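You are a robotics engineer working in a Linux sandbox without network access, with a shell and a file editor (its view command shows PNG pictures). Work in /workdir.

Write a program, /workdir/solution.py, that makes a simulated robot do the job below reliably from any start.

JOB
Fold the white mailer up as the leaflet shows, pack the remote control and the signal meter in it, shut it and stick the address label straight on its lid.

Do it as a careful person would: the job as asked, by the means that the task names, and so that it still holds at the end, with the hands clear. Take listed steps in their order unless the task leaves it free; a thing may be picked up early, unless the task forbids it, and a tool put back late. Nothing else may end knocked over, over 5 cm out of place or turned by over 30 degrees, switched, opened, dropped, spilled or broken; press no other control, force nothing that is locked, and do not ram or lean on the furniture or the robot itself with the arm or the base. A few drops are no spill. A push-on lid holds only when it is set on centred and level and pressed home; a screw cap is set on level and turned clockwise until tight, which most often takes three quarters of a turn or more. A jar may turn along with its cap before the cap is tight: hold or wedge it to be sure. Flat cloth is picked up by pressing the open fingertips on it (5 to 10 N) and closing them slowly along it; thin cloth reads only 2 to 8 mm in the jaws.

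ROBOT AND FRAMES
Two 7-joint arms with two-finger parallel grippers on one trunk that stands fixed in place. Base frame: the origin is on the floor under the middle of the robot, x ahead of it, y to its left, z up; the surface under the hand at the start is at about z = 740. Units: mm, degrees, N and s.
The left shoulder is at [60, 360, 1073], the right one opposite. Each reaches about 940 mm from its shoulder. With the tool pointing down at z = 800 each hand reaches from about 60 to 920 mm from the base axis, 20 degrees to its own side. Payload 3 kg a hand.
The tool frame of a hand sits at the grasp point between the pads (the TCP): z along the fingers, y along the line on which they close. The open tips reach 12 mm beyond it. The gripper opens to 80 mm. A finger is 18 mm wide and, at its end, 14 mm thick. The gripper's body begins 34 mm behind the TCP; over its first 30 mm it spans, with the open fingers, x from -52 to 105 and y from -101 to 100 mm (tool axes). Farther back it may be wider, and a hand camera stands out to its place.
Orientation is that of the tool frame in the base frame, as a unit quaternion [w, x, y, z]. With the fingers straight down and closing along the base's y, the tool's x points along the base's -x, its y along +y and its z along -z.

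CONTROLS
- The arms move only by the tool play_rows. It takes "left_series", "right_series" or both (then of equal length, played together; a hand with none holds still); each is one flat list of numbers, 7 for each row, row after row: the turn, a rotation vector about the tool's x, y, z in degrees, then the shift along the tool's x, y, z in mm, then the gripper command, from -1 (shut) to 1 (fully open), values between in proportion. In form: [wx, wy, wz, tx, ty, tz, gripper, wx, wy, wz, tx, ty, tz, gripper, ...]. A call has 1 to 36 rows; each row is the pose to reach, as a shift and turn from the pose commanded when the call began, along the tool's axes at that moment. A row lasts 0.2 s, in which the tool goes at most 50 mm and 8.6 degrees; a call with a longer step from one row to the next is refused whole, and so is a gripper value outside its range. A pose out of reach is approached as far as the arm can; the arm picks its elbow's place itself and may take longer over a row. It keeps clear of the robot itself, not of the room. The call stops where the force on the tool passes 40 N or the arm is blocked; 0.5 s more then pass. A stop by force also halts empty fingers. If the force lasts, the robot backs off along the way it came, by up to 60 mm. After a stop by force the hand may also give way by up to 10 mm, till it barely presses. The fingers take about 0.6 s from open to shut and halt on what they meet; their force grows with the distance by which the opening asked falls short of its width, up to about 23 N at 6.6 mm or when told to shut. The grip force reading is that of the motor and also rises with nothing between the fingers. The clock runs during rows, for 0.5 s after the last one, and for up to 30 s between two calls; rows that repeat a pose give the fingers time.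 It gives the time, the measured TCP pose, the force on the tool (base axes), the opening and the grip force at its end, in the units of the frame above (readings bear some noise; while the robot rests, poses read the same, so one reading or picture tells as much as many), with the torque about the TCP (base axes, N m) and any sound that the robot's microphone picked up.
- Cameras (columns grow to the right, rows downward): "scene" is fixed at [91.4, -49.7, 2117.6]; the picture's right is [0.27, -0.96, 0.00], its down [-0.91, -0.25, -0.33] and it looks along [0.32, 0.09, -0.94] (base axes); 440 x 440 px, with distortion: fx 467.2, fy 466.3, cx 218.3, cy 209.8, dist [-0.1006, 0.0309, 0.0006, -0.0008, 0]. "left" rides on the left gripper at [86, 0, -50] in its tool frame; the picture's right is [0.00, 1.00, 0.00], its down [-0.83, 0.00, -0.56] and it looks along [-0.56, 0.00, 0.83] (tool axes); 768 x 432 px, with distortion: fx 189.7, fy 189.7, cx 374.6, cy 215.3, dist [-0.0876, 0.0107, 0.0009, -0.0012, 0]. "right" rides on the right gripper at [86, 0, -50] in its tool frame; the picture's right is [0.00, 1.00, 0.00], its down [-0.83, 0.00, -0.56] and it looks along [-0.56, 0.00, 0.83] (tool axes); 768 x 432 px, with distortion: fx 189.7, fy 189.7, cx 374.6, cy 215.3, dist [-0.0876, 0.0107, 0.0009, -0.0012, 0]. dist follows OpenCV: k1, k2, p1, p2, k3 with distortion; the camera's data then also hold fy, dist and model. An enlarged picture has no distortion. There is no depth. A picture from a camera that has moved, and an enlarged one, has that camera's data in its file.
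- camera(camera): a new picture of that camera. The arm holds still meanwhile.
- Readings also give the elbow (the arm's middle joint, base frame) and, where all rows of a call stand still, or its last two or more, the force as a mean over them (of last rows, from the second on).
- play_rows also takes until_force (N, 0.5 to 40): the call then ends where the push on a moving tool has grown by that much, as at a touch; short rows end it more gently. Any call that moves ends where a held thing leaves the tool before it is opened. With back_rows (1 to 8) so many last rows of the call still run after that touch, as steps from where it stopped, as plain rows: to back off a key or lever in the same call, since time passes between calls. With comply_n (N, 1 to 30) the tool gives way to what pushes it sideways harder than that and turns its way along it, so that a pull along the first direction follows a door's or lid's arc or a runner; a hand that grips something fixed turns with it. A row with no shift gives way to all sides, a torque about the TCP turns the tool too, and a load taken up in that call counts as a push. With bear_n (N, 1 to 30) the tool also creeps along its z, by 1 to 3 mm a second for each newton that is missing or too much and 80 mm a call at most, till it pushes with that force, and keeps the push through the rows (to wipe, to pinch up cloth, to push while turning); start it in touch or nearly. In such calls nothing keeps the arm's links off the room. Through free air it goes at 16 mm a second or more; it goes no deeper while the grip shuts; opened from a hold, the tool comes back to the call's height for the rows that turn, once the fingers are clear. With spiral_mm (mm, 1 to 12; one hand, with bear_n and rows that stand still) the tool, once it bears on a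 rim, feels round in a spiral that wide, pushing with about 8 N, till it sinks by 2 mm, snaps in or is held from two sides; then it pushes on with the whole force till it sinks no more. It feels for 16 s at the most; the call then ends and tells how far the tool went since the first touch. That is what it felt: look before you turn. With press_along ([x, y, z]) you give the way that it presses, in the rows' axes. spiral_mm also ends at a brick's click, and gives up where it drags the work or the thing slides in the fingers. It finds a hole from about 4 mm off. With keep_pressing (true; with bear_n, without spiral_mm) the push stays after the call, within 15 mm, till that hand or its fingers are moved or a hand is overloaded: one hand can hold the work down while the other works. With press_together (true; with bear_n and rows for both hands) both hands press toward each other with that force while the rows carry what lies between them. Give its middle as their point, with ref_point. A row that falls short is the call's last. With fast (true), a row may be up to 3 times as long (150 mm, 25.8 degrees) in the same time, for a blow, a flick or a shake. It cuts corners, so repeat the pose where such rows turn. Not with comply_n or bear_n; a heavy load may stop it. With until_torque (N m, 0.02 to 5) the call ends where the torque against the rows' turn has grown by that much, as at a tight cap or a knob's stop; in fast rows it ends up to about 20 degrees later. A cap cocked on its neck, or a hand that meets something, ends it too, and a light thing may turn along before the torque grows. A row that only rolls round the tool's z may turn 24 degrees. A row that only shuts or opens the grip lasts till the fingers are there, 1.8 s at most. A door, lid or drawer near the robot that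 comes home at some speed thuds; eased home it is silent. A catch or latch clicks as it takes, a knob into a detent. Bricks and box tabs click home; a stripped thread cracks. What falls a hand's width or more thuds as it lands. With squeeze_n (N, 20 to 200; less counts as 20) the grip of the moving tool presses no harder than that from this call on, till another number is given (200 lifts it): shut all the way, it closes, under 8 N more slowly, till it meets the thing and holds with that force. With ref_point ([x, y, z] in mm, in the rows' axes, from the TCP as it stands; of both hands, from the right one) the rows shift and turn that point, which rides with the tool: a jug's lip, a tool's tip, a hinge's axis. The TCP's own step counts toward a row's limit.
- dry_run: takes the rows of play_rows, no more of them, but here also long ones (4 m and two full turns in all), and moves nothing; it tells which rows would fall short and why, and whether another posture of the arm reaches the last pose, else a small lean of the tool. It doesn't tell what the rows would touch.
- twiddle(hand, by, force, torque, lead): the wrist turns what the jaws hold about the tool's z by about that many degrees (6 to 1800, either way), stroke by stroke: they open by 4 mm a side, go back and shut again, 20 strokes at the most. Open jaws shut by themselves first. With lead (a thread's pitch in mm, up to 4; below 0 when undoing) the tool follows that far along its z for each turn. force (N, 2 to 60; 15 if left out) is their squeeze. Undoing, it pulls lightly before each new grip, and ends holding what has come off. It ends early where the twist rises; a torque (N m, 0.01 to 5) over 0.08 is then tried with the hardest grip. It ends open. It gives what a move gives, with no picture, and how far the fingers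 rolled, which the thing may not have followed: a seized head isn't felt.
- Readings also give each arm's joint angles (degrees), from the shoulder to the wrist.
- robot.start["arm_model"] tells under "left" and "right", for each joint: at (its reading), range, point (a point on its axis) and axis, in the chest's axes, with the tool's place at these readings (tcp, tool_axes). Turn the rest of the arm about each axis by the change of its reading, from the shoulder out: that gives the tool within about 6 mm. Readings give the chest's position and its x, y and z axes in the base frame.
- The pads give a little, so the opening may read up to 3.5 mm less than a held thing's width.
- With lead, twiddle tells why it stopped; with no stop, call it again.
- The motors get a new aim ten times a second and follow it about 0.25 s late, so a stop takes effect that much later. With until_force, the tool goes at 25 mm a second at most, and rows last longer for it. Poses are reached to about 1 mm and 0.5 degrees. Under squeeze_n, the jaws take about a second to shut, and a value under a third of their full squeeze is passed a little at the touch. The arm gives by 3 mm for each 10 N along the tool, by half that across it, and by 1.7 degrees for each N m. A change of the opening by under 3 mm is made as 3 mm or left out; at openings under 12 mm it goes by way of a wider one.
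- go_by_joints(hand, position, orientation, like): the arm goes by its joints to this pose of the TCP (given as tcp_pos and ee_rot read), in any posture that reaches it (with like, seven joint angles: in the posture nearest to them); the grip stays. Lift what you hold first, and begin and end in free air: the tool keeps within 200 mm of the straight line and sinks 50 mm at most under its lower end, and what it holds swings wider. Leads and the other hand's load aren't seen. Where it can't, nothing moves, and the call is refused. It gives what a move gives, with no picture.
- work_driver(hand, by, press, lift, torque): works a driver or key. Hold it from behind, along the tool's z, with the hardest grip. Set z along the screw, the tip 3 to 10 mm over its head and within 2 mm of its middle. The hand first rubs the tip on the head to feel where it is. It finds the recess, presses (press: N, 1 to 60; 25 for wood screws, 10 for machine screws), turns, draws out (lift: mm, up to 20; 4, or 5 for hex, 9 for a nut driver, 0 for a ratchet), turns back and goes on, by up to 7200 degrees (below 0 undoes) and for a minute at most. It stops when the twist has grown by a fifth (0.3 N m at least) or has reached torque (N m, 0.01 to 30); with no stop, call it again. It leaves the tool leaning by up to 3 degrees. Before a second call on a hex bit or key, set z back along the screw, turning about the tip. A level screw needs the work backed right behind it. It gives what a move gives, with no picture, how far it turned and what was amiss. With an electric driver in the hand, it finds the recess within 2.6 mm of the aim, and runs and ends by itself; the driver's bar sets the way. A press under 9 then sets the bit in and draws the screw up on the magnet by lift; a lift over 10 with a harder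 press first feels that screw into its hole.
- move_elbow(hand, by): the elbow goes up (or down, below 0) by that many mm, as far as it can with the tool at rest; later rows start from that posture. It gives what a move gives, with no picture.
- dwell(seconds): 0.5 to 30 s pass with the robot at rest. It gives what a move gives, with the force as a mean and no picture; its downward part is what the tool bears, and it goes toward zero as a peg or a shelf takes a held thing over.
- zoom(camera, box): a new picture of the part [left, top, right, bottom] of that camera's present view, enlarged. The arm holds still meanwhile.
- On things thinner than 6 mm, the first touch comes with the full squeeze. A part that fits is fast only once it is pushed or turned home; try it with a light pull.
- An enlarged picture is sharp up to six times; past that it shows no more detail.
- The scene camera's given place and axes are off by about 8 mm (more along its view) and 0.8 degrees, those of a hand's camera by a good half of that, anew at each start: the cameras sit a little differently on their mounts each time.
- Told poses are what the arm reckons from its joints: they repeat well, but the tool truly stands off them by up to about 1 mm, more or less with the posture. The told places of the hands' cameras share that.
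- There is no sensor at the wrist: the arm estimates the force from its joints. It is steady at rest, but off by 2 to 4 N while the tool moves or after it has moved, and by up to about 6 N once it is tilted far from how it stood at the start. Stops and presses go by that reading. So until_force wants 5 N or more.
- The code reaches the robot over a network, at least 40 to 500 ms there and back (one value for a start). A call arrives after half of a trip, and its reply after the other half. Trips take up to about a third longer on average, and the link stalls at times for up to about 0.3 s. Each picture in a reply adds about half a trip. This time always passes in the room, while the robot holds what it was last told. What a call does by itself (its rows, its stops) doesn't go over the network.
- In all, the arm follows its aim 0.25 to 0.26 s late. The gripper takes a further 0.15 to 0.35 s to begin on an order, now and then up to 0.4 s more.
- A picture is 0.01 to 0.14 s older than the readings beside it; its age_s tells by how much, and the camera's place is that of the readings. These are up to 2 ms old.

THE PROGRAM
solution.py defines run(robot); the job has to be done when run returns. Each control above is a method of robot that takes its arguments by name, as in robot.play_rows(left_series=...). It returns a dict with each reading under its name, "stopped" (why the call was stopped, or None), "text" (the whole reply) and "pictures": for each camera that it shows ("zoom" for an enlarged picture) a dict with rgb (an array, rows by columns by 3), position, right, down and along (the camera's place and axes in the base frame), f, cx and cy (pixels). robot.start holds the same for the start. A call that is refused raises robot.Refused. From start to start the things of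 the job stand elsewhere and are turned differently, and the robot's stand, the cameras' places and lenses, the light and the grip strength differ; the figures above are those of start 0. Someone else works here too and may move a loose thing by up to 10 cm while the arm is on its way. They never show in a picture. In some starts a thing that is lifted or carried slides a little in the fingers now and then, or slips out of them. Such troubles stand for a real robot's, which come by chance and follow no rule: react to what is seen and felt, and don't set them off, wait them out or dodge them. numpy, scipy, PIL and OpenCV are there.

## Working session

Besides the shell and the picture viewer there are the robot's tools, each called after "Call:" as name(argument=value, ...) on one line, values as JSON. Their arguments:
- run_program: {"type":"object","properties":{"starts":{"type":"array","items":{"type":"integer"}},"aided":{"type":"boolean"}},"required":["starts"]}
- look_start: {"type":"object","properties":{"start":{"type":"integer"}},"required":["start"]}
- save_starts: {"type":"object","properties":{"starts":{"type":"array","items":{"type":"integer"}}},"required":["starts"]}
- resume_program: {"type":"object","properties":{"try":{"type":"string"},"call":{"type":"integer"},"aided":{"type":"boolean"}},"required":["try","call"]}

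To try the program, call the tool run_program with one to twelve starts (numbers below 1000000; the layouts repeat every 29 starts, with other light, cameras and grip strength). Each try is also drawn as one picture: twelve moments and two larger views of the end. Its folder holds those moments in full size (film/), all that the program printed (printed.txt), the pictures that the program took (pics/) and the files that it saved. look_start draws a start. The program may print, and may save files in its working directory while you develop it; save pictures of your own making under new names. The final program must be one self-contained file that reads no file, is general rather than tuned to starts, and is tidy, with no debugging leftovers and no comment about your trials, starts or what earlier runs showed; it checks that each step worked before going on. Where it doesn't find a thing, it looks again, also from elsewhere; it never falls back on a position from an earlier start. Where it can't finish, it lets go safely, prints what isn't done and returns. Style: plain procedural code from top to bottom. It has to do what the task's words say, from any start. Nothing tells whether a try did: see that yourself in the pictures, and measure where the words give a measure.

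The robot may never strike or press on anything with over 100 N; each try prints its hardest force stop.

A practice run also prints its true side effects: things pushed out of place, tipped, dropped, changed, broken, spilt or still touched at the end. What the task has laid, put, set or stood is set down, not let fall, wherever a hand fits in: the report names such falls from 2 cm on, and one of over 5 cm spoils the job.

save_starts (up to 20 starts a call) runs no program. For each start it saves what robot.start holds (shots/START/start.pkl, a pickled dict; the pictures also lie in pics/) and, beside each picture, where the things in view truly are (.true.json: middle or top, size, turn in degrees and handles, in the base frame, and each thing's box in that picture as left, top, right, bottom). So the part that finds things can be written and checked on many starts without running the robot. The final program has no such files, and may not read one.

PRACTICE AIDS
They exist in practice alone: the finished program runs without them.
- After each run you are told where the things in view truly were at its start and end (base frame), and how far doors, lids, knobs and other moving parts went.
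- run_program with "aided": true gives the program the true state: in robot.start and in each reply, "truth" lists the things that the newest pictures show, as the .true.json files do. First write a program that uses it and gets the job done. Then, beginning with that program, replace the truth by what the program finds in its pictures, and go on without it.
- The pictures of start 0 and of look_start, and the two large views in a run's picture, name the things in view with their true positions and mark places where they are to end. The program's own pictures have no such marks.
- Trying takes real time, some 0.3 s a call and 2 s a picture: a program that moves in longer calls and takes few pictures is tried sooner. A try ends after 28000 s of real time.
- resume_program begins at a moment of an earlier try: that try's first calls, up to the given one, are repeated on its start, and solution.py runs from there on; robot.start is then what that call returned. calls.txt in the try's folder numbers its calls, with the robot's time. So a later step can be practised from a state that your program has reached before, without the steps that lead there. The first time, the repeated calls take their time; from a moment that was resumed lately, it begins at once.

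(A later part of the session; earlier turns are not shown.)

Call:
run_program(starts=[7,71,86,78,90,95,99,103], aided=true)

```text
start 7: the program ran to its end; ended at 1206 s after 611 calls; force stops 0; side effects: none; picture: runs/107_start7/film.png
truly, at the start (base frame, mm): white mailer middle [606.0, 4.0, 741.0], turned 62.0 degrees; remote control middle [725.0, 408.0, 748.0], turned 68.0 degrees; white mailer inside top [603.0, 5.0, 743.0], turned 62.0 degrees; signal meter middle [492.0, 307.0, 748.0], turned 11.0 degrees; address label middle [501.0, -385.0, 815.0], turned -76.0 degrees; white mailer left wall top middle [533.0, -137.0, 741.0], turned to -0.0 degrees (shut 90.0, open 0.0); white mailer left inner wall middle [518.0, -165.0, 741.0], turned to -0.0 degrees (shut 90.0, open 0.0); white mailer left outer wall middle [548.0, -108.0, 741.0], turned to -0.0 degrees (shut 90.0, open 0.0); white mailer left back ear middle [482.0, -61.0, 741.0], turned to 0.0 degrees (shut 90.0, open 0.0); white mailer left front ear middle [623.0, -135.0, 741.0], turned to -0.0 degrees (shut 90.0, open 0.0); white mailer right lid wing middle [513.0, 172.0, 741.0], turned to 0.0 degrees (shut 90.0, open 0.0); white mailer left lid wing middle [415.0, -16.0, 741.0], turned to 0.0 degrees (shut 90.0, open 0.0); white mailer right back ear middle [589.0, 142.0, 741.0], turned to 0.0 degrees (shut 90.0, open 0.0); white mailer back wall middle [534.0, 41.0, 741.0], turned to -0.0 degrees (shut 90.0, open 0.0); white mailer front wall middle [678.0, -34.0, 741.0], turned to 0.0 degrees (shut 90.0, open 0.0); white mailer tuck flap middle [397.0, 113.0, 741.0], turned to -0.0 degrees (shut 90.0, open 0.0)
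truly, at the end (base frame, mm): white mailer middle [464.0, 15.0, 741.0], turned 1.0 degrees; white mailer inside top [464.0, 19.0, 743.0], turned 1.0 degrees; signal meter middle [462.0, 21.0, 767.0], turned -180.0 degrees; address label middle [486.0, 15.0, 800.0], turned 1.0 degrees; white mailer lid middle [464.0, 15.0, 798.0], turned to 91.5 degrees (shut 90.0, open 0.0); white mailer back wall middle [463.0, 66.0, 771.0], turned to 91.1 degrees (shut 90.0, open 0.0); white mailer right wall top middle [557.0, 17.0, 800.0], turned to 92.0 degrees (shut 90.0, open 0.0); white mailer front wall middle [465.0, -37.0, 771.0], turned to 89.3 degrees (shut 90.0, open 0.0); white mailer tuck flap middle [465.0, -34.0, 770.0], turned to 88.0 degrees (shut 90.0, open 0.0); white mailer right front ear middle [557.0, -13.0, 770.0], turned to 89.4 degrees (shut 90.0, open 0.0); white mailer right lid wing middle [548.0, 18.0, 777.0], turned to 89.8 degrees (shut 90.0, open 0.0); white mailer right inner wall middle [553.0, 17.0, 772.0], turned to 87.3 degrees (shut 90.0, open 0.0); white mailer right outer wall middle [560.0, 17.0, 771.0], turned to 89.5 degrees (shut 90.0, open 0.0); white mailer left wall top middle [371.0, 13.0, 800.0], turned to 93.7 degrees (shut 90.0, open 0.0); white mailer left front ear middle [372.0, -16.0, 770.0], turned to 89.4 degrees (shut 90.0, open 0.0); white mailer left lid wing middle [379.0, 15.0, 777.0], turned to 89.0 degrees (shut 90.0, open 0.0)
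truly, parts that move: white mailer left wall top turns from 90 (shut) to 0 (open) degrees: -0 at the start, -0.4 to 98.3 on the way, 93.7 at the end; white mailer left inner wall turns from 90 (shut) to 0 (open) degrees: -0 at the start, -0 to 110.6 on the way, 85.6 at the end; white mailer left outer wall turns from 90 (shut) to 0 (open) degrees: -0 at the start, -0.2 to 90.4 on the way, 89.5 at the end; white mailer left back ear turns from 90 (shut) to 0 (open) degrees: 0 at the start, -32.6 to 148.4 on the way, 89.5 at the end; white mailer left front ear turns from 90 (shut) to 0 (open) degrees: -0 at the start, -30.7 to 144.3 on the way, 89.4 at the end; white mailer right lid wing turns from 90 (shut) to 0 (open) degrees: 0 at the start, 0 to 152 on the way, 89.8 at the end; white mailer left lid wing turns from 90 (shut) to 0 (open) degrees: 0 at the start, 0 to 150.5 on the way, 89 at the end; white mailer right back ear turns from 90 (shut) to 0 (open) degrees: 0 at the start, -32.6 to 148.2 on the way, 89.5 at the end
The mailer is folded, packed, shut and labelled.
step 14 calls 611 t 1205.4

start 71: the program ran to its end; ended at 1345 s after 657 calls; force stops 0; side effects: none; picture: runs/107_start71/film.png
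truly, at the start (base frame, mm): white mailer middle [557.0, 57.0, 741.0], turned 117.0 degrees; remote control middle [345.0, 275.0, 748.0], turned -38.0 degrees; white mailer inside top [553.0, 56.0, 743.0], turned 117.0 degrees; signal meter middle [477.0, 367.0, 748.0], turned 39.0 degrees; address label middle [378.0, -200.0, 815.0], turned -105.0 degrees; white mailer right inner wall middle [471.0, 227.0, 741.0], turned to -0.0 degrees (shut 90.0, open 0.0); white mailer lid middle [413.0, -15.0, 741.0], turned to -0.0 degrees (shut 90.0, open 0.0); white mailer right wall top middle [485.0, 199.0, 741.0], turned to -0.0 degrees (shut 90.0, open 0.0); white mailer tuck flap middle [346.0, -49.0, 741.0], turned to -0.0 degrees (shut 90.0, open 0.0); label feeder middle [417.0, -210.0, 777.0], turned -105.0 degrees; white mailer left lid wing middle [461.0, -110.0, 741.0], turned to 0.0 degrees (shut 90.0, open 0.0); white mailer right front ear middle [576.0, 196.0, 741.0], turned to -0.0 degrees (shut 90.0, open 0.0); white mailer back wall middle [484.0, 21.0, 741.0], turned to -0.0 degrees (shut 90.0, open 0.0); white mailer right outer wall middle [500.0, 169.0, 741.0], turned to -0.0 degrees (shut 90.0, open 0.0); white mailer right lid wing middle [366.0, 79.0, 741.0], turned to 0.0 degrees (shut 90.0, open 0.0); white mailer left back ear middle [538.0, -81.0, 741.0], turned to 0.0 degrees (shut 90.0, open 0.0)
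truly, at the end (base frame, mm): white mailer inside top [451.0, 250.0, 743.0], turned 180.0 degrees; signal meter middle [453.0, 252.0, 767.0], turned 1.0 degrees; address label middle [430.0, 254.0, 800.0], turned 180.0 degrees; white mailer lid middle [452.0, 253.0, 798.0], turned to 91.5 degrees (shut 90.0, open 0.0); white mailer back wall middle [451.0, 203.0, 771.0], turned to 91.2 degrees (shut 90.0, open 0.0); white mailer left wall top middle [544.0, 253.0, 800.0], turned to 94.0 degrees (shut 90.0, open 0.0); white mailer front wall middle [452.0, 306.0, 771.0], turned to 89.3 degrees (shut 90.0, open 0.0); white mailer tuck flap middle [452.0, 303.0, 770.0], turned to 88.1 degrees (shut 90.0, open 0.0); white mailer left lid wing middle [536.0, 252.0, 777.0], turned to 89.8 degrees (shut 90.0, open 0.0); white mailer left inner wall middle [540.0, 253.0, 771.0], turned to 85.3 degrees (shut 90.0, open 0.0); white mailer left outer wall middle [548.0, 253.0, 771.0], turned to 89.6 degrees (shut 90.0, open 0.0); white mailer right wall top middle [359.0, 254.0, 801.0], turned to 89.2 degrees (shut 90.0, open 0.0); white mailer right back ear middle [359.0, 226.0, 769.0], turned to 89.5 degrees (shut 90.0, open 0.0); white mailer right lid wing middle [367.0, 253.0, 777.0], turned to 90.5 degrees (shut 90.0, open 0.0); white mailer right inner wall middle [363.0, 254.0, 772.0], turned to 90.1 degrees (shut 90.0, open 0.0); white mailer right outer wall middle [355.0, 255.0, 771.0], turned to 89.5 degrees (shut 90.0, open 0.0)
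truly, parts that move: white mailer right inner wall turns from 90 (shut) to 0 (open) degrees: -0 at the start, -0 to 122.1 on the way, 90.1 at the end; white mailer lid turns from 90 (shut) to 0 (open) degrees: -0 at the start, -140 to 91.5 on the way, 91.5 at the end; white mailer right wall top turns from 90 (shut) to 0 (open) degrees: -0 at the start, -0.4 to 90.1 on the way, 89.2 at the end; white mailer tuck flap turns from 90 (shut) to 0 (open) degrees: -0 at the start, -0 to 115.4 on the way, 88.1 at the end; white mailer left lid wing turns from 90 (shut) to 0 (open) degrees: 0 at the start, 0 to 152 on the way, 89.8 at the end; white mailer right front ear turns from 90 (shut) to 0 (open) degrees: -0 at the start, -33.8 to 143.8 on the way, 89.4 at the end; white mailer back wall turns from 90 (shut) to 0 (open) degrees: -0 at the start, -0 to 150.7 on the way, 91.2 at the end; white mailer right outer wall turns from 90 (shut) to 0 (open) degrees: -0 at the start, -0.8 to 90.5 on the way, 89.5 at the end
The mailer is folded, packed, shut and labelled.
step 14 calls 657 t 1344.2

start 86: the program ran to its end; ended at 1048 s after 524 calls; force stops 0; side effects: none; picture: runs/107_start86/film.png
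truly, at the start (base frame, mm): white mailer middle [527.0, 98.0, 741.0], turned 108.0 degrees; remote control middle [541.0, 389.0, 748.0], turned -55.0 degrees; white mailer inside top [524.0, 97.0, 743.0], turned 108.0 degrees; signal meter middle [719.0, 380.0, 748.0], turned 51.0 degrees; address label middle [716.0, -306.0, 815.0], turned -106.0 degrees; white mailer left inner wall middle [587.0, -83.0, 741.0], turned to -0.0 degrees (shut 90.0, open 0.0); white mailer left wall top middle [577.0, -52.0, 741.0], turned to -0.0 degrees (shut 90.0, open 0.0); white mailer left outer wall middle [567.0, -21.0, 741.0], turned to -0.0 degrees (shut 90.0, open 0.0); white mailer left back ear middle [488.0, -36.0, 741.0], turned to 0.0 degrees (shut 90.0, open 0.0); white mailer left lid wing middle [408.0, -53.0, 741.0], turned to 0.0 degrees (shut 90.0, open 0.0); white mailer left front ear middle [639.0, 14.0, 741.0], turned to -0.0 degrees (shut 90.0, open 0.0); white mailer right inner wall middle [468.0, 279.0, 741.0], turned to 0.0 degrees (shut 90.0, open 0.0); white mailer right wall top middle [478.0, 248.0, 741.0], turned to -0.0 degrees (shut 90.0, open 0.0); white mailer right outer wall middle [488.0, 217.0, 741.0], turned to -0.0 degrees (shut 90.0, open 0.0); white mailer right front ear middle [567.0, 232.0, 741.0], turned to -0.0 degrees (shut 90.0, open 0.0); white mailer back wall middle [450.0, 73.0, 741.0], turned to -0.0 degrees (shut 90.0, open 0.0)
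truly, at the end (base frame, mm): white mailer inside top [464.0, 16.0, 743.0], turned 0.0 degrees; signal meter middle [466.0, 14.0, 767.0], turned -179.0 degrees; address label middle [486.0, 13.0, 800.0], turned 0.0 degrees; white mailer lid middle [464.0, 12.0, 798.0], turned to 91.5 degrees (shut 90.0, open 0.0); white mailer back wall middle [464.0, 63.0, 771.0], turned to 91.1 degrees (shut 90.0, open 0.0); white mailer right wall top middle [557.0, 12.0, 800.0], turned to 93.7 degrees (shut 90.0, open 0.0); white mailer front wall middle [464.0, -40.0, 771.0], turned to 89.3 degrees (shut 90.0, open 0.0); white mailer tuck flap middle [464.0, -37.0, 770.0], turned to 88.0 degrees (shut 90.0, open 0.0); white mailer right lid wing middle [549.0, 13.0, 777.0], turned to 89.9 degrees (shut 90.0, open 0.0); white mailer right inner wall middle [553.0, 12.0, 771.0], turned to 85.6 degrees (shut 90.0, open 0.0); white mailer right outer wall middle [560.0, 12.0, 771.0], turned to 89.5 degrees (shut 90.0, open 0.0); white mailer left wall top middle [371.0, 12.0, 800.0], turned to 93.7 degrees (shut 90.0, open 0.0); white mailer left front ear middle [371.0, -18.0, 770.0], turned to 89.4 degrees (shut 90.0, open 0.0); white mailer left lid wing middle [379.0, 13.0, 777.0], turned to 90.0 degrees (shut 90.0, open 0.0); white mailer left inner wall middle [375.0, 12.0, 771.0], turned to 85.6 degrees (shut 90.0, open 0.0); white mailer left outer wall middle [368.0, 12.0, 771.0], turned to 89.5 degrees (shut 90.0, open 0.0)
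truly, parts that move: white mailer left inner wall turns from 90 (shut) to 0 (open) degrees: -0 at the start, -0 to 110.5 on the way, 85.6 at the end; white mailer left wall top turns from 90 (shut) to 0 (open) degrees: -0 at the start, -0.4 to 98.3 on the way, 93.7 at the end; white mailer left outer wall turns from 90 (shut) to 0 (open) degrees: -0 at the start, -0.1 to 90.4 on the way, 89.5 at the end; white mailer left back ear turns from 90 (shut) to 0 (open) degrees: 0 at the start, -48.8 to 147.9 on the way, 89.5 at the end; white mailer left lid wing turns from 90 (shut) to 0 (open) degrees: 0 at the start, 0 to 152.6 on the way, 90 at the end; white mailer left front ear turns from 90 (shut) to 0 (open) degrees: -0 at the start, -32.9 to 143.6 on the way, 89.4 at the end; white mailer right inner wall turns from 90 (shut) to 0 (open) degrees: 0 at the start, -0.8 to 111.1 on the way, 85.6 at the end; white mailer right wall top turns from 90 (shut) to 0 (open) degrees: -0 at the start, -0.6 to 93.8 on the way, 93.7 at the end
The mailer is folded, packed, shut and labelled.
step 14 calls 524 t 1047.3

start 78: the program ran to its end; ended at 1337 s after 601 calls; force stops 0; side effects: none; picture: runs/107_start78/film.png
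truly, at the start (base frame, mm): white mailer middle [468.0, 93.0, 741.0], turned 58.0 degrees; remote control middle [536.0, 320.0, 748.0], turned -159.0 degrees; white mailer inside top [464.0, 95.0, 743.0], turned 58.0 degrees; signal meter middle [608.0, 451.0, 748.0], turned 25.0 degrees; address label middle [558.0, -246.0, 815.0], turned -54.0 degrees; white mailer left front ear middle [473.0, -47.0, 741.0], turned to -0.0 degrees (shut 90.0, open 0.0); white mailer right lid wing middle [389.0, 269.0, 741.0], turned to 0.0 degrees (shut 90.0, open 0.0); white mailer right back ear middle [462.0, 233.0, 741.0], turned to 0.0 degrees (shut 90.0, open 0.0); white mailer left outer wall middle [400.0, -13.0, 741.0], turned to -0.0 degrees (shut 90.0, open 0.0); white mailer left wall top middle [383.0, -40.0, 741.0], turned to -0.0 degrees (shut 90.0, open 0.0); white mailer front wall middle [536.0, 50.0, 741.0], turned to 0.0 degrees (shut 90.0, open 0.0); white mailer left inner wall middle [366.0, -67.0, 741.0], turned to -0.0 degrees (shut 90.0, open 0.0); white mailer right inner wall middle [570.0, 254.0, 741.0], turned to -0.0 degrees (shut 90.0, open 0.0); white mailer right wall top middle [553.0, 227.0, 741.0], turned to -0.0 degrees (shut 90.0, open 0.0); white mailer right outer wall middle [535.0, 199.0, 741.0], turned to -0.0 degrees (shut 90.0, open 0.0); label feeder middle [591.0, -222.0, 777.0], turned -54.0 degrees
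truly, at the end (base frame, mm): signal meter middle [423.0, 101.0, 767.0], turned 179.0 degrees; address label middle [448.0, 100.0, 800.0], turned -1.0 degrees; white mailer lid middle [426.0, 100.0, 798.0], turned to 91.5 degrees (shut 90.0, open 0.0); white mailer back wall middle [427.0, 151.0, 771.0], turned to 91.1 degrees (shut 90.0, open 0.0); white mailer front wall middle [425.0, 48.0, 771.0], turned to 89.3 degrees (shut 90.0, open 0.0); white mailer right wall top middle [519.0, 99.0, 800.0], turned to 92.3 degrees (shut 90.0, open 0.0); white mailer tuck flap middle [425.0, 51.0, 770.0], turned to 88.1 degrees (shut 90.0, open 0.0); white mailer right lid wing middle [511.0, 100.0, 777.0], turned to 89.1 degrees (shut 90.0, open 0.0); white mailer right inner wall middle [515.0, 99.0, 772.0], turned to 87.0 degrees (shut 90.0, open 0.0); white mailer left wall top middle [333.0, 101.0, 800.0], turned to 94.0 degrees (shut 90.0, open 0.0); white mailer right outer wall middle [522.0, 99.0, 771.0], turned to 89.5 degrees (shut 90.0, open 0.0); white mailer left lid wing middle [342.0, 102.0, 777.0], turned to 89.9 degrees (shut 90.0, open 0.0); white mailer left front ear middle [333.0, 72.0, 770.0], turned to 89.4 degrees (shut 90.0, open 0.0); white mailer left inner wall middle [337.0, 101.0, 771.0], turned to 85.3 degrees (shut 90.0, open 0.0); white mailer left outer wall middle [330.0, 101.0, 771.0], turned to 89.6 degrees (shut 90.0, open 0.0); label feeder middle [591.0, -222.0, 777.0], turned -54.0 degrees
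truly, parts that move: white mailer left front ear turns from 90 (shut) to 0 (open) degrees: -0 at the start, -34.1 to 143.8 on the way, 89.4 at the end; white mailer right lid wing turns from 90 (shut) to 0 (open) degrees: 0 at the start, 0 to 150.7 on the way, 89.1 at the end; white mailer right back ear turns from 90 (shut) to 0 (open) degrees: 0 at the start, -46.3 to 147.8 on the way, 89.5 at the end; white mailer left outer wall turns from 90 (shut) to 0 (open) degrees: -0 at the start, -0 to 90.4 on the way, 89.6 at the end; white mailer left wall top turns from 90 (shut) to 0 (open) degrees: -0 at the start, -0.4 to 98.2 on the way, 94 at the end; white mailer front wall turns from 90 (shut) to 0 (open) degrees: 0 at the start, 0 to 150.1 on the way, 89.3 at the end; white mailer left inner wall turns from 90 (shut) to 0 (open) degrees: -0 at the start, -0 to 111 on the way, 85.3 at the end; white mailer right inner wall turns from 90 (shut) to 0 (open) degrees: -0 at the start, -0 to 111.6 on the way, 87 at the end
The mailer is folded, packed, shut and labelled.
step 14 calls 601 t 1334.9

start 90: the program ran to its end; ended at 1009 s after 513 calls; force stops 0; side effects: none; picture: runs/107_start90/film.png
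truly, at the start (base frame, mm): white mailer middle [506.0, 157.0, 741.0], turned -72.0 degrees; remote control middle [634.0, 424.0, 748.0], turned 76.0 degrees; white mailer inside top [510.0, 158.0, 743.0], turned -72.0 degrees; signal meter middle [753.0, 358.0, 748.0], turned 175.0 degrees; address label middle [709.0, -274.0, 815.0], turned -88.0 degrees; white mailer right front ear middle [465.0, 23.0, 741.0], turned to -0.0 degrees (shut 90.0, open 0.0); white mailer right inner wall middle [564.0, -24.0, 741.0], turned to -0.0 degrees (shut 90.0, open 0.0); white mailer right wall top middle [555.0, 7.0, 741.0], turned to -0.0 degrees (shut 90.0, open 0.0); white mailer right outer wall middle [544.0, 38.0, 741.0], turned to -0.0 degrees (shut 90.0, open 0.0); white mailer right back ear middle [617.0, 72.0, 741.0], turned to 0.0 degrees (shut 90.0, open 0.0); white mailer front wall middle [429.0, 132.0, 741.0], turned to 0.0 degrees (shut 90.0, open 0.0); white mailer left back ear middle [546.0, 291.0, 741.0], turned to 0.0 degrees (shut 90.0, open 0.0); white mailer back wall middle [583.0, 182.0, 741.0], turned to -0.0 degrees (shut 90.0, open 0.0); white mailer left inner wall middle [447.0, 338.0, 741.0], turned to -0.0 degrees (shut 90.0, open 0.0); white mailer left wall top middle [457.0, 308.0, 741.0], turned to -0.0 degrees (shut 90.0, open 0.0); white mailer left outer wall middle [467.0, 277.0, 741.0], turned to -0.0 degrees (shut 90.0, open 0.0)
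truly, at the end (base frame, mm): signal meter middle [518.0, 17.0, 767.0], turned 178.0 degrees; address label middle [543.0, 13.0, 800.0], turned -2.0 degrees; white mailer lid middle [521.0, 14.0, 798.0], turned to 91.5 degrees (shut 90.0, open 0.0); white mailer back wall middle [522.0, 64.0, 771.0], turned to 91.1 degrees (shut 90.0, open 0.0); white mailer front wall middle [520.0, -38.0, 771.0], turned to 89.3 degrees (shut 90.0, open 0.0); white mailer right wall top middle [613.0, 12.0, 800.0], turned to 92.0 degrees (shut 90.0, open 0.0); white mailer tuck flap middle [520.0, -35.0, 770.0], turned to 88.0 degrees (shut 90.0, open 0.0); white mailer right lid wing middle [605.0, 13.0, 777.0], turned to 89.9 degrees (shut 90.0, open 0.0); white mailer right inner wall middle [610.0, 12.0, 772.0], turned to 87.3 degrees (shut 90.0, open 0.0); white mailer left wall top middle [428.0, 16.0, 800.0], turned to 93.5 degrees (shut 90.0, open 0.0); white mailer right outer wall middle [617.0, 11.0, 771.0], turned to 89.5 degrees (shut 90.0, open 0.0); white mailer left lid wing middle [436.0, 17.0, 777.0], turned to 89.6 degrees (shut 90.0, open 0.0); white mailer left front ear middle [428.0, -14.0, 770.0], turned to 89.4 degrees (shut 90.0, open 0.0); white mailer left inner wall middle [432.0, 15.0, 771.0], turned to 85.8 degrees (shut 90.0, open 0.0); white mailer left outer wall middle [425.0, 16.0, 771.0], turned to 89.5 degrees (shut 90.0, open 0.0); label feeder middle [750.0, -273.0, 777.0], turned -88.0 degrees
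truly, parts that move: white mailer right front ear turns from 90 (shut) to 0 (open) degrees: -0 at the start, -33.1 to 143.8 on the way, 89.4 at the end; white mailer right inner wall turns from 90 (shut) to 0 (open) degrees: -0 at the start, -0 to 112.6 on the way, 87.3 at the end; white mailer right wall top turns from 90 (shut) to 0 (open) degrees: -0 at the start, -0.4 to 92.3 on the way, 92 at the end; white mailer right outer wall turns from 90 (shut) to 0 (open) degrees: -0 at the start, -0.9 to 90.5 on the way, 89.5 at the end; white mailer right back ear turns from 90 (shut) to 0 (open) degrees: 0 at the start, -38.8 to 147.6 on the way, 89.5 at the end; white mailer front wall turns from 90 (shut) to 0 (open) degrees: 0 at the start, 0 to 149.9 on the way, 89.3 at the end; white mailer left back ear turns from 90 (shut) to 0 (open) degrees: 0 at the start, -38.8 to 147.4 on the way, 89.5 at the end; white mailer back wall turns from 90 (shut) to 0 (open) degrees: -0 at the start, -0 to 149.5 on the way, 91.1 at the end
The mailer is folded, packed, shut and labelled.
step 14 calls 513 t 1008.5

start 95: the program ran to its end; ended at 17 s after 9 calls; force stops 0; side effects: none; picture: runs/107_start95/film.png
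truly, at the start (base frame, mm): white mailer middle [366.0, -142.0, 741.0], turned -89.0 degrees; remote control middle [603.0, 197.0, 748.0], turned 171.0 degrees; white mailer inside top [370.0, -142.0, 743.0], turned -89.0 degrees; signal meter middle [340.0, 211.0, 748.0], turned -119.0 degrees; address label middle [622.0, -359.0, 815.0], turned -86.0 degrees; white mailer right lid wing middle [528.0, -245.0, 741.0], turned to 0.0 degrees (shut 90.0, open 0.0); white mailer right back ear middle [447.0, -255.0, 741.0], turned to 0.0 degrees (shut 90.0, open 0.0); white mailer lid middle [526.0, -139.0, 741.0], turned to -0.0 degrees (shut 90.0, open 0.0); white mailer back wall middle [447.0, -140.0, 741.0], turned to -0.0 degrees (shut 90.0, open 0.0); label feeder middle [663.0, -356.0, 777.0], turned -86.0 degrees; white mailer tuck flap middle [602.0, -137.0, 741.0], turned to -0.0 degrees (shut 90.0, open 0.0); white mailer right outer wall middle [368.0, -267.0, 741.0], turned to -0.0 degrees (shut 90.0, open 0.0); white mailer right wall top middle [369.0, -300.0, 741.0], turned to -0.0 degrees (shut 90.0, open 0.0); white mailer right inner wall middle [369.0, -332.0, 741.0], turned to -0.0 degrees (shut 90.0, open 0.0); white mailer left lid wing middle [524.0, -33.0, 741.0], turned to 0.0 degrees (shut 90.0, open 0.0); white mailer right front ear middle [288.0, -258.0, 741.0], turned to -0.0 degrees (shut 90.0, open 0.0)
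truly, at the end (base frame, mm): white mailer middle [366.0, -142.0, 741.0], turned -89.0 degrees; remote control middle [603.0, 197.0, 748.0], turned 171.0 degrees; white mailer inside top [370.0, -142.0, 743.0], turned -89.0 degrees; signal meter middle [340.0, 211.0, 748.0], turned -119.0 degrees; address label middle [622.0, -359.0, 815.0], turned -86.0 degrees; white mailer back wall middle [447.0, -140.0, 741.0], turned to -0.0 degrees (shut 90.0, open 0.0); white mailer left back ear middle [443.0, -25.0, 741.0], turned to 0.0 degrees (shut 90.0, open 0.0); white mailer lid middle [526.0, -139.0, 741.0], turned to -0.0 degrees (shut 90.0, open 0.0); white mailer left outer wall middle [363.0, -16.0, 741.0], turned to -0.0 degrees (shut 90.0, open 0.0); white mailer left lid wing middle [524.0, -33.0, 741.0], turned to 0.0 degrees (shut 90.0, open 0.0); white mailer left inner wall middle [362.0, 48.0, 741.0], turned to -0.0 degrees (shut 90.0, open 0.0); white mailer left wall top middle [362.0, 16.0, 741.0], turned to -0.0 degrees (shut 90.0, open 0.0); white mailer right back ear middle [447.0, -255.0, 741.0], turned to 0.0 degrees (shut 90.0, open 0.0); white mailer front wall middle [285.0, -143.0, 741.0], turned to 0.0 degrees (shut 90.0, open 0.0); white mailer right lid wing middle [528.0, -245.0, 741.0], turned to 0.0 degrees (shut 90.0, open 0.0); white mailer left front ear middle [284.0, -29.0, 741.0], turned to -0.0 degrees (shut 90.0, open 0.0)
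truly, parts that move: white mailer right lid wing turns from 90 (shut) to 0 (open) degrees: 0 at the start, 0 to 0 on the way, 0 at the end; white mailer right back ear turns from 90 (shut) to 0 (open) degrees: 0 at the start, 0 to 0 on the way, 0 at the end; white mailer lid turns from 90 (shut) to 0 (open) degrees: -0 at the start, -0 to -0 on the way, -0 at the end; white mailer back wall turns from 90 (shut) to 0 (open) degrees: -0 at the start, -0 to -0 on the way, -0 at the end; white mailer tuck flap turns from 90 (shut) to 0 (open) degrees: -0 at the start, -0 to -0 on the way, -0 at the end; white mailer right outer wall turns from 90 (shut) to 0 (open) degrees: -0 at the start, -0 to -0 on the way, -0 at the end; white mailer right wall top turns from 90 (shut) to 0 (open) degrees: -0 at the start, -0 to -0 on the way, -0 at the end; white mailer right inner wall turns from 90 (shut) to 0 (open) degrees: -0 at the start, -0 to -0 on the way, -0 at the end
Trouble: not all of the things were found
Not done: finding the things, folding the mailer, packing it, shutting it, labelling it
step 0 calls 9 t 16.1

start 99: the program ran to its end; ended at 306 s after 164 calls; force stops 0; side effects: none; picture: runs/107_start99/film.png
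truly, at the start (base frame, mm): white mailer middle [474.0, 94.0, 741.0], turned 128.0 degrees; remote control middle [476.0, 346.0, 748.0], turned 66.0 degrees; white mailer inside top [471.0, 91.0, 743.0], turned 128.0 degrees; signal meter middle [656.0, 240.0, 748.0], turned 19.0 degrees; address label middle [574.0, -310.0, 815.0], turned -95.0 degrees; label feeder middle [615.0, -314.0, 777.0], turned -95.0 degrees; white mailer left inner wall middle [591.0, -57.0, 741.0], turned to -0.0 degrees (shut 90.0, open 0.0); white mailer left wall top middle [571.0, -32.0, 741.0], turned to -0.0 degrees (shut 90.0, open 0.0); white mailer right front ear middle [466.0, 233.0, 741.0], turned to -0.0 degrees (shut 90.0, open 0.0); white mailer left outer wall middle [551.0, -6.0, 741.0], turned to -0.0 degrees (shut 90.0, open 0.0); white mailer front wall middle [538.0, 143.0, 741.0], turned to 0.0 degrees (shut 90.0, open 0.0); white mailer left back ear middle [481.0, -46.0, 741.0], turned to 0.0 degrees (shut 90.0, open 0.0); leaflet middle [866.0, 10.0, 873.0], turned -92.0 degrees; white mailer left front ear middle [607.0, 51.0, 741.0], turned to -0.0 degrees (shut 90.0, open 0.0); white mailer right outer wall middle [397.0, 193.0, 741.0], turned to -0.0 degrees (shut 90.0, open 0.0); white mailer right wall top middle [377.0, 219.0, 741.0], turned to -0.0 degrees (shut 90.0, open 0.0)
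truly, at the end (base frame, mm): white mailer middle [526.0, 256.0, 742.0], turned -102.0 degrees; remote control middle [696.0, 505.0, 748.0], turned 151.0 degrees; white mailer inside top [529.0, 255.0, 743.0], turned -102.0 degrees; signal meter middle [845.0, 393.0, 748.0], turned 19.0 degrees; address label middle [574.0, -310.0, 815.0], turned -95.0 degrees; white mailer left back ear middle [628.0, 352.0, 742.0], turned to 0.1 degrees (shut 90.0, open 0.0); white mailer left lid wing middle [705.0, 326.0, 742.0], turned to 0.1 degrees (shut 90.0, open 0.0); white mailer left wall top middle [559.0, 411.0, 742.0], turned to 0.0 degrees (shut 90.0, open 0.0); white mailer left outer wall middle [552.0, 379.0, 742.0], turned to 0.0 degrees (shut 90.0, open 0.0); white mailer left inner wall middle [566.0, 442.0, 742.0], turned to 0.0 degrees (shut 90.0, open 0.0); white mailer left front ear middle [494.0, 380.0, 769.0], turned to -12.3 degrees (shut 90.0, open 0.0); white mailer back wall middle [605.0, 239.0, 742.0], turned to -0.0 degrees (shut 90.0, open 0.0); white mailer lid middle [682.0, 222.0, 741.0], turned to 0.0 degrees (shut 90.0, open 0.0); white mailer front wall middle [474.0, 267.0, 771.0], turned to 87.9 degrees (shut 90.0, open 0.0); white mailer tuck flap middle [756.0, 207.0, 742.0], turned to 0.0 degrees (shut 90.0, open 0.0); white mailer right inner wall middle [485.0, 70.0, 742.0], turned to 0.0 degrees (shut 90.0, open 0.0)
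truly, parts that move: white mailer left inner wall turns from 90 (shut) to 0 (open) degrees: -0 at the start, -0 to -0 on the way, 0 at the end; white mailer left wall top turns from 90 (shut) to 0 (open) degrees: -0 at the start, -0 to -0 on the way, 0 at the end; white mailer right front ear turns from 90 (shut) to 0 (open) degrees: -0 at the start, -28.1 to 0.2 on the way, -12.3 at the end; white mailer left outer wall turns from 90 (shut) to 0 (open) degrees: -0 at the start, -0 to 0.1 on the way, 0 at the end; white mailer front wall turns from 90 (shut) to 0 (open) degrees: 0 at the start, 0 to 148.7 on the way, 87.9 at the end; white mailer left back ear turns from 90 (shut) to 0 (open) degrees: 0 at the start, 0 to 0.1 on the way, 0.1 at the end; white mailer left front ear turns from 90 (shut) to 0 (open) degrees: -0 at the start, -28.1 to 0.4 on the way, -12.3 at the end; white mailer right outer wall turns from 90 (shut) to 0 (open) degrees: -0 at the start, -0 to 0.1 on the way, 0 at the end
Trouble: the remote slipped out of the fingers
Trouble: the right arm found no way
Not done: folding the mailer, packing it, shutting it, labelling it
step 2 calls 164 t 305.3

start 103: the program ran to its end; ended at 1056 s after 501 calls; force stops 0; side effects: none; picture: runs/107_start103/film.png
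truly, at the start (base frame, mm): white mailer middle [436.0, -111.0, 741.0], turned -92.0 degrees; remote control middle [578.0, 227.0, 748.0], turned 97.0 degrees; white mailer inside top [440.0, -111.0, 743.0], turned -92.0 degrees; signal meter middle [644.0, 380.0, 748.0], turned -121.0 degrees; address label middle [692.0, -338.0, 815.0], turned -89.0 degrees; white mailer right back ear middle [511.0, -229.0, 741.0], turned to 0.0 degrees (shut 90.0, open 0.0); white mailer right lid wing middle [592.0, -223.0, 741.0], turned to 0.0 degrees (shut 90.0, open 0.0); white mailer right outer wall middle [431.0, -236.0, 741.0], turned to -0.0 degrees (shut 90.0, open 0.0); white mailer right wall top middle [430.0, -269.0, 741.0], turned to -0.0 degrees (shut 90.0, open 0.0); white mailer back wall middle [517.0, -114.0, 741.0], turned to -0.0 degrees (shut 90.0, open 0.0); white mailer right inner wall middle [428.0, -301.0, 741.0], turned to 0.0 degrees (shut 90.0, open 0.0); white mailer lid middle [596.0, -117.0, 741.0], turned to -0.0 degrees (shut 90.0, open 0.0); white mailer right front ear middle [352.0, -223.0, 741.0], turned to -0.0 degrees (shut 90.0, open 0.0); white mailer tuck flap middle [672.0, -120.0, 741.0], turned to -0.0 degrees (shut 90.0, open 0.0); white mailer front wall middle [355.0, -108.0, 741.0], turned to -0.0 degrees (shut 90.0, open 0.0); label feeder middle [733.0, -337.0, 777.0], turned -89.0 degrees
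truly, at the end (base frame, mm): white mailer inside top [462.0, 7.0, 743.0], turned 0.0 degrees; signal meter middle [464.0, 9.0, 767.0], turned 0.0 degrees; address label middle [485.0, 2.0, 800.0], turned 0.0 degrees; white mailer lid middle [462.0, 3.0, 798.0], turned to 91.5 degrees (shut 90.0, open 0.0); white mailer back wall middle [462.0, 54.0, 771.0], turned to 91.2 degrees (shut 90.0, open 0.0); white mailer right wall top middle [555.0, 3.0, 800.0], turned to 92.6 degrees (shut 90.0, open 0.0); white mailer front wall middle [462.0, -49.0, 771.0], turned to 89.3 degrees (shut 90.0, open 0.0); white mailer tuck flap middle [462.0, -46.0, 770.0], turned to 88.1 degrees (shut 90.0, open 0.0); white mailer right lid wing middle [547.0, 4.0, 777.0], turned to 89.6 degrees (shut 90.0, open 0.0); white mailer right inner wall middle [551.0, 3.0, 772.0], turned to 86.7 degrees (shut 90.0, open 0.0); white mailer left wall top middle [370.0, 3.0, 800.0], turned to 93.7 degrees (shut 90.0, open 0.0); white mailer right outer wall middle [558.0, 3.0, 771.0], turned to 89.5 degrees (shut 90.0, open 0.0); white mailer left front ear middle [370.0, -27.0, 770.0], turned to 89.4 degrees (shut 90.0, open 0.0); white mailer left lid wing middle [377.0, 4.0, 777.0], turned to 89.1 degrees (shut 90.0, open 0.0); white mailer left inner wall middle [373.0, 3.0, 771.0], turned to 85.6 degrees (shut 90.0, open 0.0); white mailer left outer wall middle [366.0, 3.0, 771.0], turned to 89.5 degrees (shut 90.0, open 0.0)
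truly, parts that move: white mailer right back ear turns from 90 (shut) to 0 (open) degrees: 0 at the start, -44 to 148 on the way, 89.5 at the end; white mailer right lid wing turns from 90 (shut) to 0 (open) degrees: 0 at the start, 0 to 151.9 on the way, 89.6 at the end; white mailer right outer wall turns from 90 (shut) to 0 (open) degrees: -0 at the start, -0.3 to 90.4 on the way, 89.5 at the end; white mailer right wall top turns from 90 (shut) to 0 (open) degrees: -0 at the start, -0.4 to 92.8 on the way, 92.6 at the end; white mailer back wall turns from 90 (shut) to 0 (open) degrees: -0 at the start, -0 to 150.7 on the way, 91.2 at the end; white mailer right inner wall turns from 90 (shut) to 0 (open) degrees: 0 at the start, 0 to 112.2 on the way, 86.7 at the end; white mailer lid turns from 90 (shut) to 0 (open) degrees: -0 at the start, -140 to 91.5 on the way, 91.5 at the end; white mailer right front ear turns from 90 (shut) to 0 (open) degrees: -0 at the start, -32.4 to 143.9 on the way, 89.4 at the end
The mailer is folded, packed, shut and labelled.
step 14 calls 501 t 1054.5
```

```bash
cd /workdir && cat src/c_look.py && head -40 runs/107_start95/log.txt | cut -c1-250; ls runs/107_start95 runs/107_start95/pics
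```

```text
# ---------------------------------------------------------------- looking

def rise(height=200):
    """Take both hands straight up to a height above the table, as far as they can go."""
    for hand in (arm["busy"], OTHER[arm["busy"]]):
        if arm[hand][0][2] < TABLE + height - 5:
            go(hand, shifted(hand, (0, 0, TABLE + height - arm[hand][0][2])), slack=60)


def watching(hand, x, y, z=330, camera=270, tilt=15):
    """The pose that holds a hand's camera over a point of the table."""
    return at(-y, x, z, tool(mirrored(hand, camera), tilt, 270, SQUARE), 80, CAMERA, SQUARE)


def aside(hand):
    return watching(hand, 440, -SIDE[hand] * 340)


def bring_hands(poses, *elbows):
    """Take both hands through free air to two poses, the one whose way is clearer first."""
    rise()
    room = {hand: np.linalg.norm(poses[hand][0][:2] - arm[OTHER[hand]][0][:2]) for hand in HANDS}
    first, second = sorted(HANDS, key=room.get, reverse=True)
    postures = {hand: np.add(natural_joints(hand, *poses[hand][:2]), change) for hand, change in elbows}
    try:
        travel(first, poses[first], postures.get(first))
    except Trouble:
        travel(second, aside(second))
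        travel(first, poses[first], postures.get(first))
    travel(second, poses[second], postures.get(second))
    move({hand: [poses[hand]] * 3 for hand in HANDS})


def overhead(camera=270, tilt=15, apart=135, ahead=-35, z=330):
    """Poses that hold the two cameras left and right above the middle of the mailer."""
    points = corners(plates("box"))
    x, y, _ = (points.min(axis=0) + points.max(axis=0)) / 2
    return {hand: watching(hand, x + ahead, y - SIDE[hand] * apart, z, camera, tilt) for hand in HANDS}


def swings(hinge):
    """The angles at which a hinge is looked for."""
    return np.arange(-114 if hinge == "lid" else 0, 130 if hinge.endswith(("front", "back", "tuck", "wing")) else 91, 6)


def fit_box(views, aims):
    """Fit the mailer from the angles aimed at, the last known ones and searched ones. Gives the best fit's share."""
    spread = {name: 20 if name in aims else 3 for name in PANELS if name in aims or name not in world["fast"]}
    known, fits = dict(world), []
    for guess, choices in [({}, {}), (aims, {}), ({}, {hinge: swings(hinge) for hinge in aims})][:3 if aims else 1]:
        world.update(known, **guess)
        search(views, {**choices, **round_about(6, 2)})
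        fit_edges(views, "box", loose("box", 20, 10), (12, 6))
        search(views, choices)
        tally = fit_edges(views, "box", {**loose("box", 10, 5), **spread}, (6, 4, 2.5, 1.5, 1.5))
        score = sum(3 * found - 2 * sought for sought, found in tally.values()) + 25 * (guess is aims)
        fits.append((score, share(tally), dict(world)))
    _, found, best = max(fits, key=lambda fit: fit[0])
    world.update(best)
    world.update({name: min(world[name], 90.0) for name in PANELS if name.endswith(("ear", "lid"))})
    return found


def look(aims):
    """Measure the mailer from above. Hinges that may stand anywhere are given with the angles aimed at."""
    bring_hands(overhead())
    before = dict(world)
    for attempt in range(3):
        if attempt:
            world.update(before)
            bring_hands(overhead(z=280 + 70 * attempt))
            views = [wide_view(hand) for hand in HANDS]
            if world["back"] < 30:
                find(views, "box", place("box") if attempt == 1 else None)
            else:
                if "lid" not in world["fast"] and "lid" not in aims:
                    aims = {**aims, "lid": world["lid"]}
                hinge = next(iter(aims), "lid")
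                angles = swings(hinge) if aims else [world["lid"]]
                find_folded(views, 170 * attempt, np.arange(-60, 61, 10), hinge, angles[::-3])
                find_folded(views, 40, np.arange(-12, 13, 3), hinge, angles[::-2])
            bring_hands(overhead())
        if fit_box([close_view(hand, "box") for hand in HANDS], aims) > 0.55:
            return
    raise Trouble("the mailer was not found")


def calibrate():
    """Find how the hand cameras sit on their mounts, from pictures of the flat blank taken from three sides."""
    mounts = {(hand, k): 4 if k < 3 else 0.5 for hand in HANDS for k in range(6)}
    for _ in range(3):
        views = []
        for poses in (overhead(z=270), overhead(0, 0, 250, 0, 260), overhead(90, 0, 130, 130, 290),
                      overhead(0, 0, 220, 60, 330), overhead()):
            move({hand: [pose] for hand, pose in poses.items()})
            views += [close_view(hand, "box") for hand in HANDS]
        world.update(dict.fromkeys(mounts, 0.0))
        fit_edges(views, "box", {**loose("box", 30, 10), **mounts}, (20, 14, 10, 6, 4, 2.5, 1.5))
        if min(share(fit_edges([view], "box", loose("box", 0.01, 0.01), (2,))) for view in views) > 0.6:
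            return
        world.update(dict.fromkeys(mounts, 0.0))
        find([wide_view(hand) for hand in HANDS], "box")
    raise Trouble("the flat mailer could not be measured")


def survey():
    """Find the table and everything on it."""
    views, names = [], ("box", "leaflet", "label", *ITEMS)
    for x, apart, z in ((440, 200, 400), (540, 330, 370), (360, 140, 450)):
        move({hand: [watching(hand, x, 30 - SIDE[hand] * apart, z)] for hand in HANDS})
        views += [wide_view(hand) for hand in HANDS]
        find_table(views)
        if all(find(views, name) for name in names):
            break
    else:
        raise Trouble("not all of the things were found")
    calibrate()
    find_table(views)
    for name in names[1:]:
        find(views, name, place(name))


def relocate(hand, name):
    """Measure a loose thing from where the hand is. Tells how far it lay from where it was last seen."""
    before = place(name)
    view = wide_view(hand)
    if not find([view], name, before):
        return np.inf
    fit_edges([close_view(hand, name)], name, loose(name, 10, 8))
    return np.linalg.norm(place(name)[:2] - before[:2]) + abs(wrap(place(name)[2] - before[2], 180))
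[1 2s] play survey:841 | l [507.3 229.8 318.1] F[ 1.7 -1.5  0.4] w80.0 q[ 13  -5   2 122   4  77  13] | r [ 506.5 -169.3  317.7] F[ 0.4 -0.8 -0.6] w80.0 q[ 12  -2   9 119   6  77  19]   box@[ 366. -142.    1.]-89 remote@[603. 197.   8.]171 meter@[340
[2 2s] camera wide_view:401 {'camera': 'left'}
[3 2s] camera wide_view:401 {'camera': 'right'}
[3 2s] == find cpu 0.7 box True 0.59 [ 424. -108.  160.]
[3 2s] == find cpu 0.5 leaflet True 1.01 [728. -16. -90.]
[3 2s] == find cpu 0.9 label True 1.90 [ 624. -360.  -85.]
[3 2s] == find cpu 0.6 remote True 0.55 [600. 200. -10.]
[3 2s] == find cpu 0.6 meter False 0.06 
[4 8s] play survey:841 | l [ -12.1 -502.5  287.5] F[ 0.1  0.  -1.1] w80.0 q[  5  11  -5 107   1  77  -1] | r [-237.2  117.7  287.4] F[-1.3 -0.4 -1.4] w80.0 q[  4  11   2 106   1  77   6]   
[5 8s] camera wide_view:401 {'camera': 'left'}
[6 8s] camera wide_view:401 {'camera': 'right'}
[6 8s] == find cpu 0.7 box True 0.58 [ 424. -108.  160.]
[6 8s] == find cpu 0.5 leaflet True 1.12 [728. -16. -90.]
[6 8s] == find cpu 1.0 label True 1.86 [ 624. -360.  -85.]
[6 8s] == find cpu 0.6 remote True 0.57 [600. 200. -10.]
[6 8s] == find cpu 0.6 meter False 0.03 
[7 16s] play survey:841 | l [  91.6 -262.8  367.1] F[-0.9  0.   0.3] w80.0 q[ 16 -16   7 127   8  83  21] | r [ -4.    0.9 367.9] F[-0.9  0.8 -0.2] w80.0 q[ 16 -12  14 122  10  83  27]   
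[8 16s] camera wide_view:401 {'camera': 'left'}
[9 16s] camera wide_view:401 {'camera': 'right'}
[9 16s] == find cpu 0.7 box True 0.58 [ 424. -104.  160.]
[9 16s] == find cpu 0.6 leaflet True 1.15 [728. -16. -90.]
[9 16s] == find cpu 1.1 label True 1.86 [ 624. -360.  -85.]
[9 16s] == find cpu 0.7 remote True 0.56 [600. 200. -10.]
[9 16s] == find cpu 0.7 meter False 0.03 
[9 16s] TROUBLE not all of the things were found  run:1905 wrapped:2027 survey:847
[9 16s] END cpu 11.129147571
runs/107_start95:
calls.txt
film
film.png
log.txt
pics
printed.txt
snap.pkl
solution.py
v002.pkl
v003.pkl
v005.pkl
v006.pkl
v008.pkl
v009.pkl

runs/107_start95/pics:
000_left.json
000_left.png
000_right.json
000_right.png
000_scene.json
000_scene.png
002_left.json
002_left.png
003_right.json
003_right.png
006_left.json
006_left.png
007_right.json
007_right.png
010_left.json
010_left.png
011_right.json
011_right.png
```

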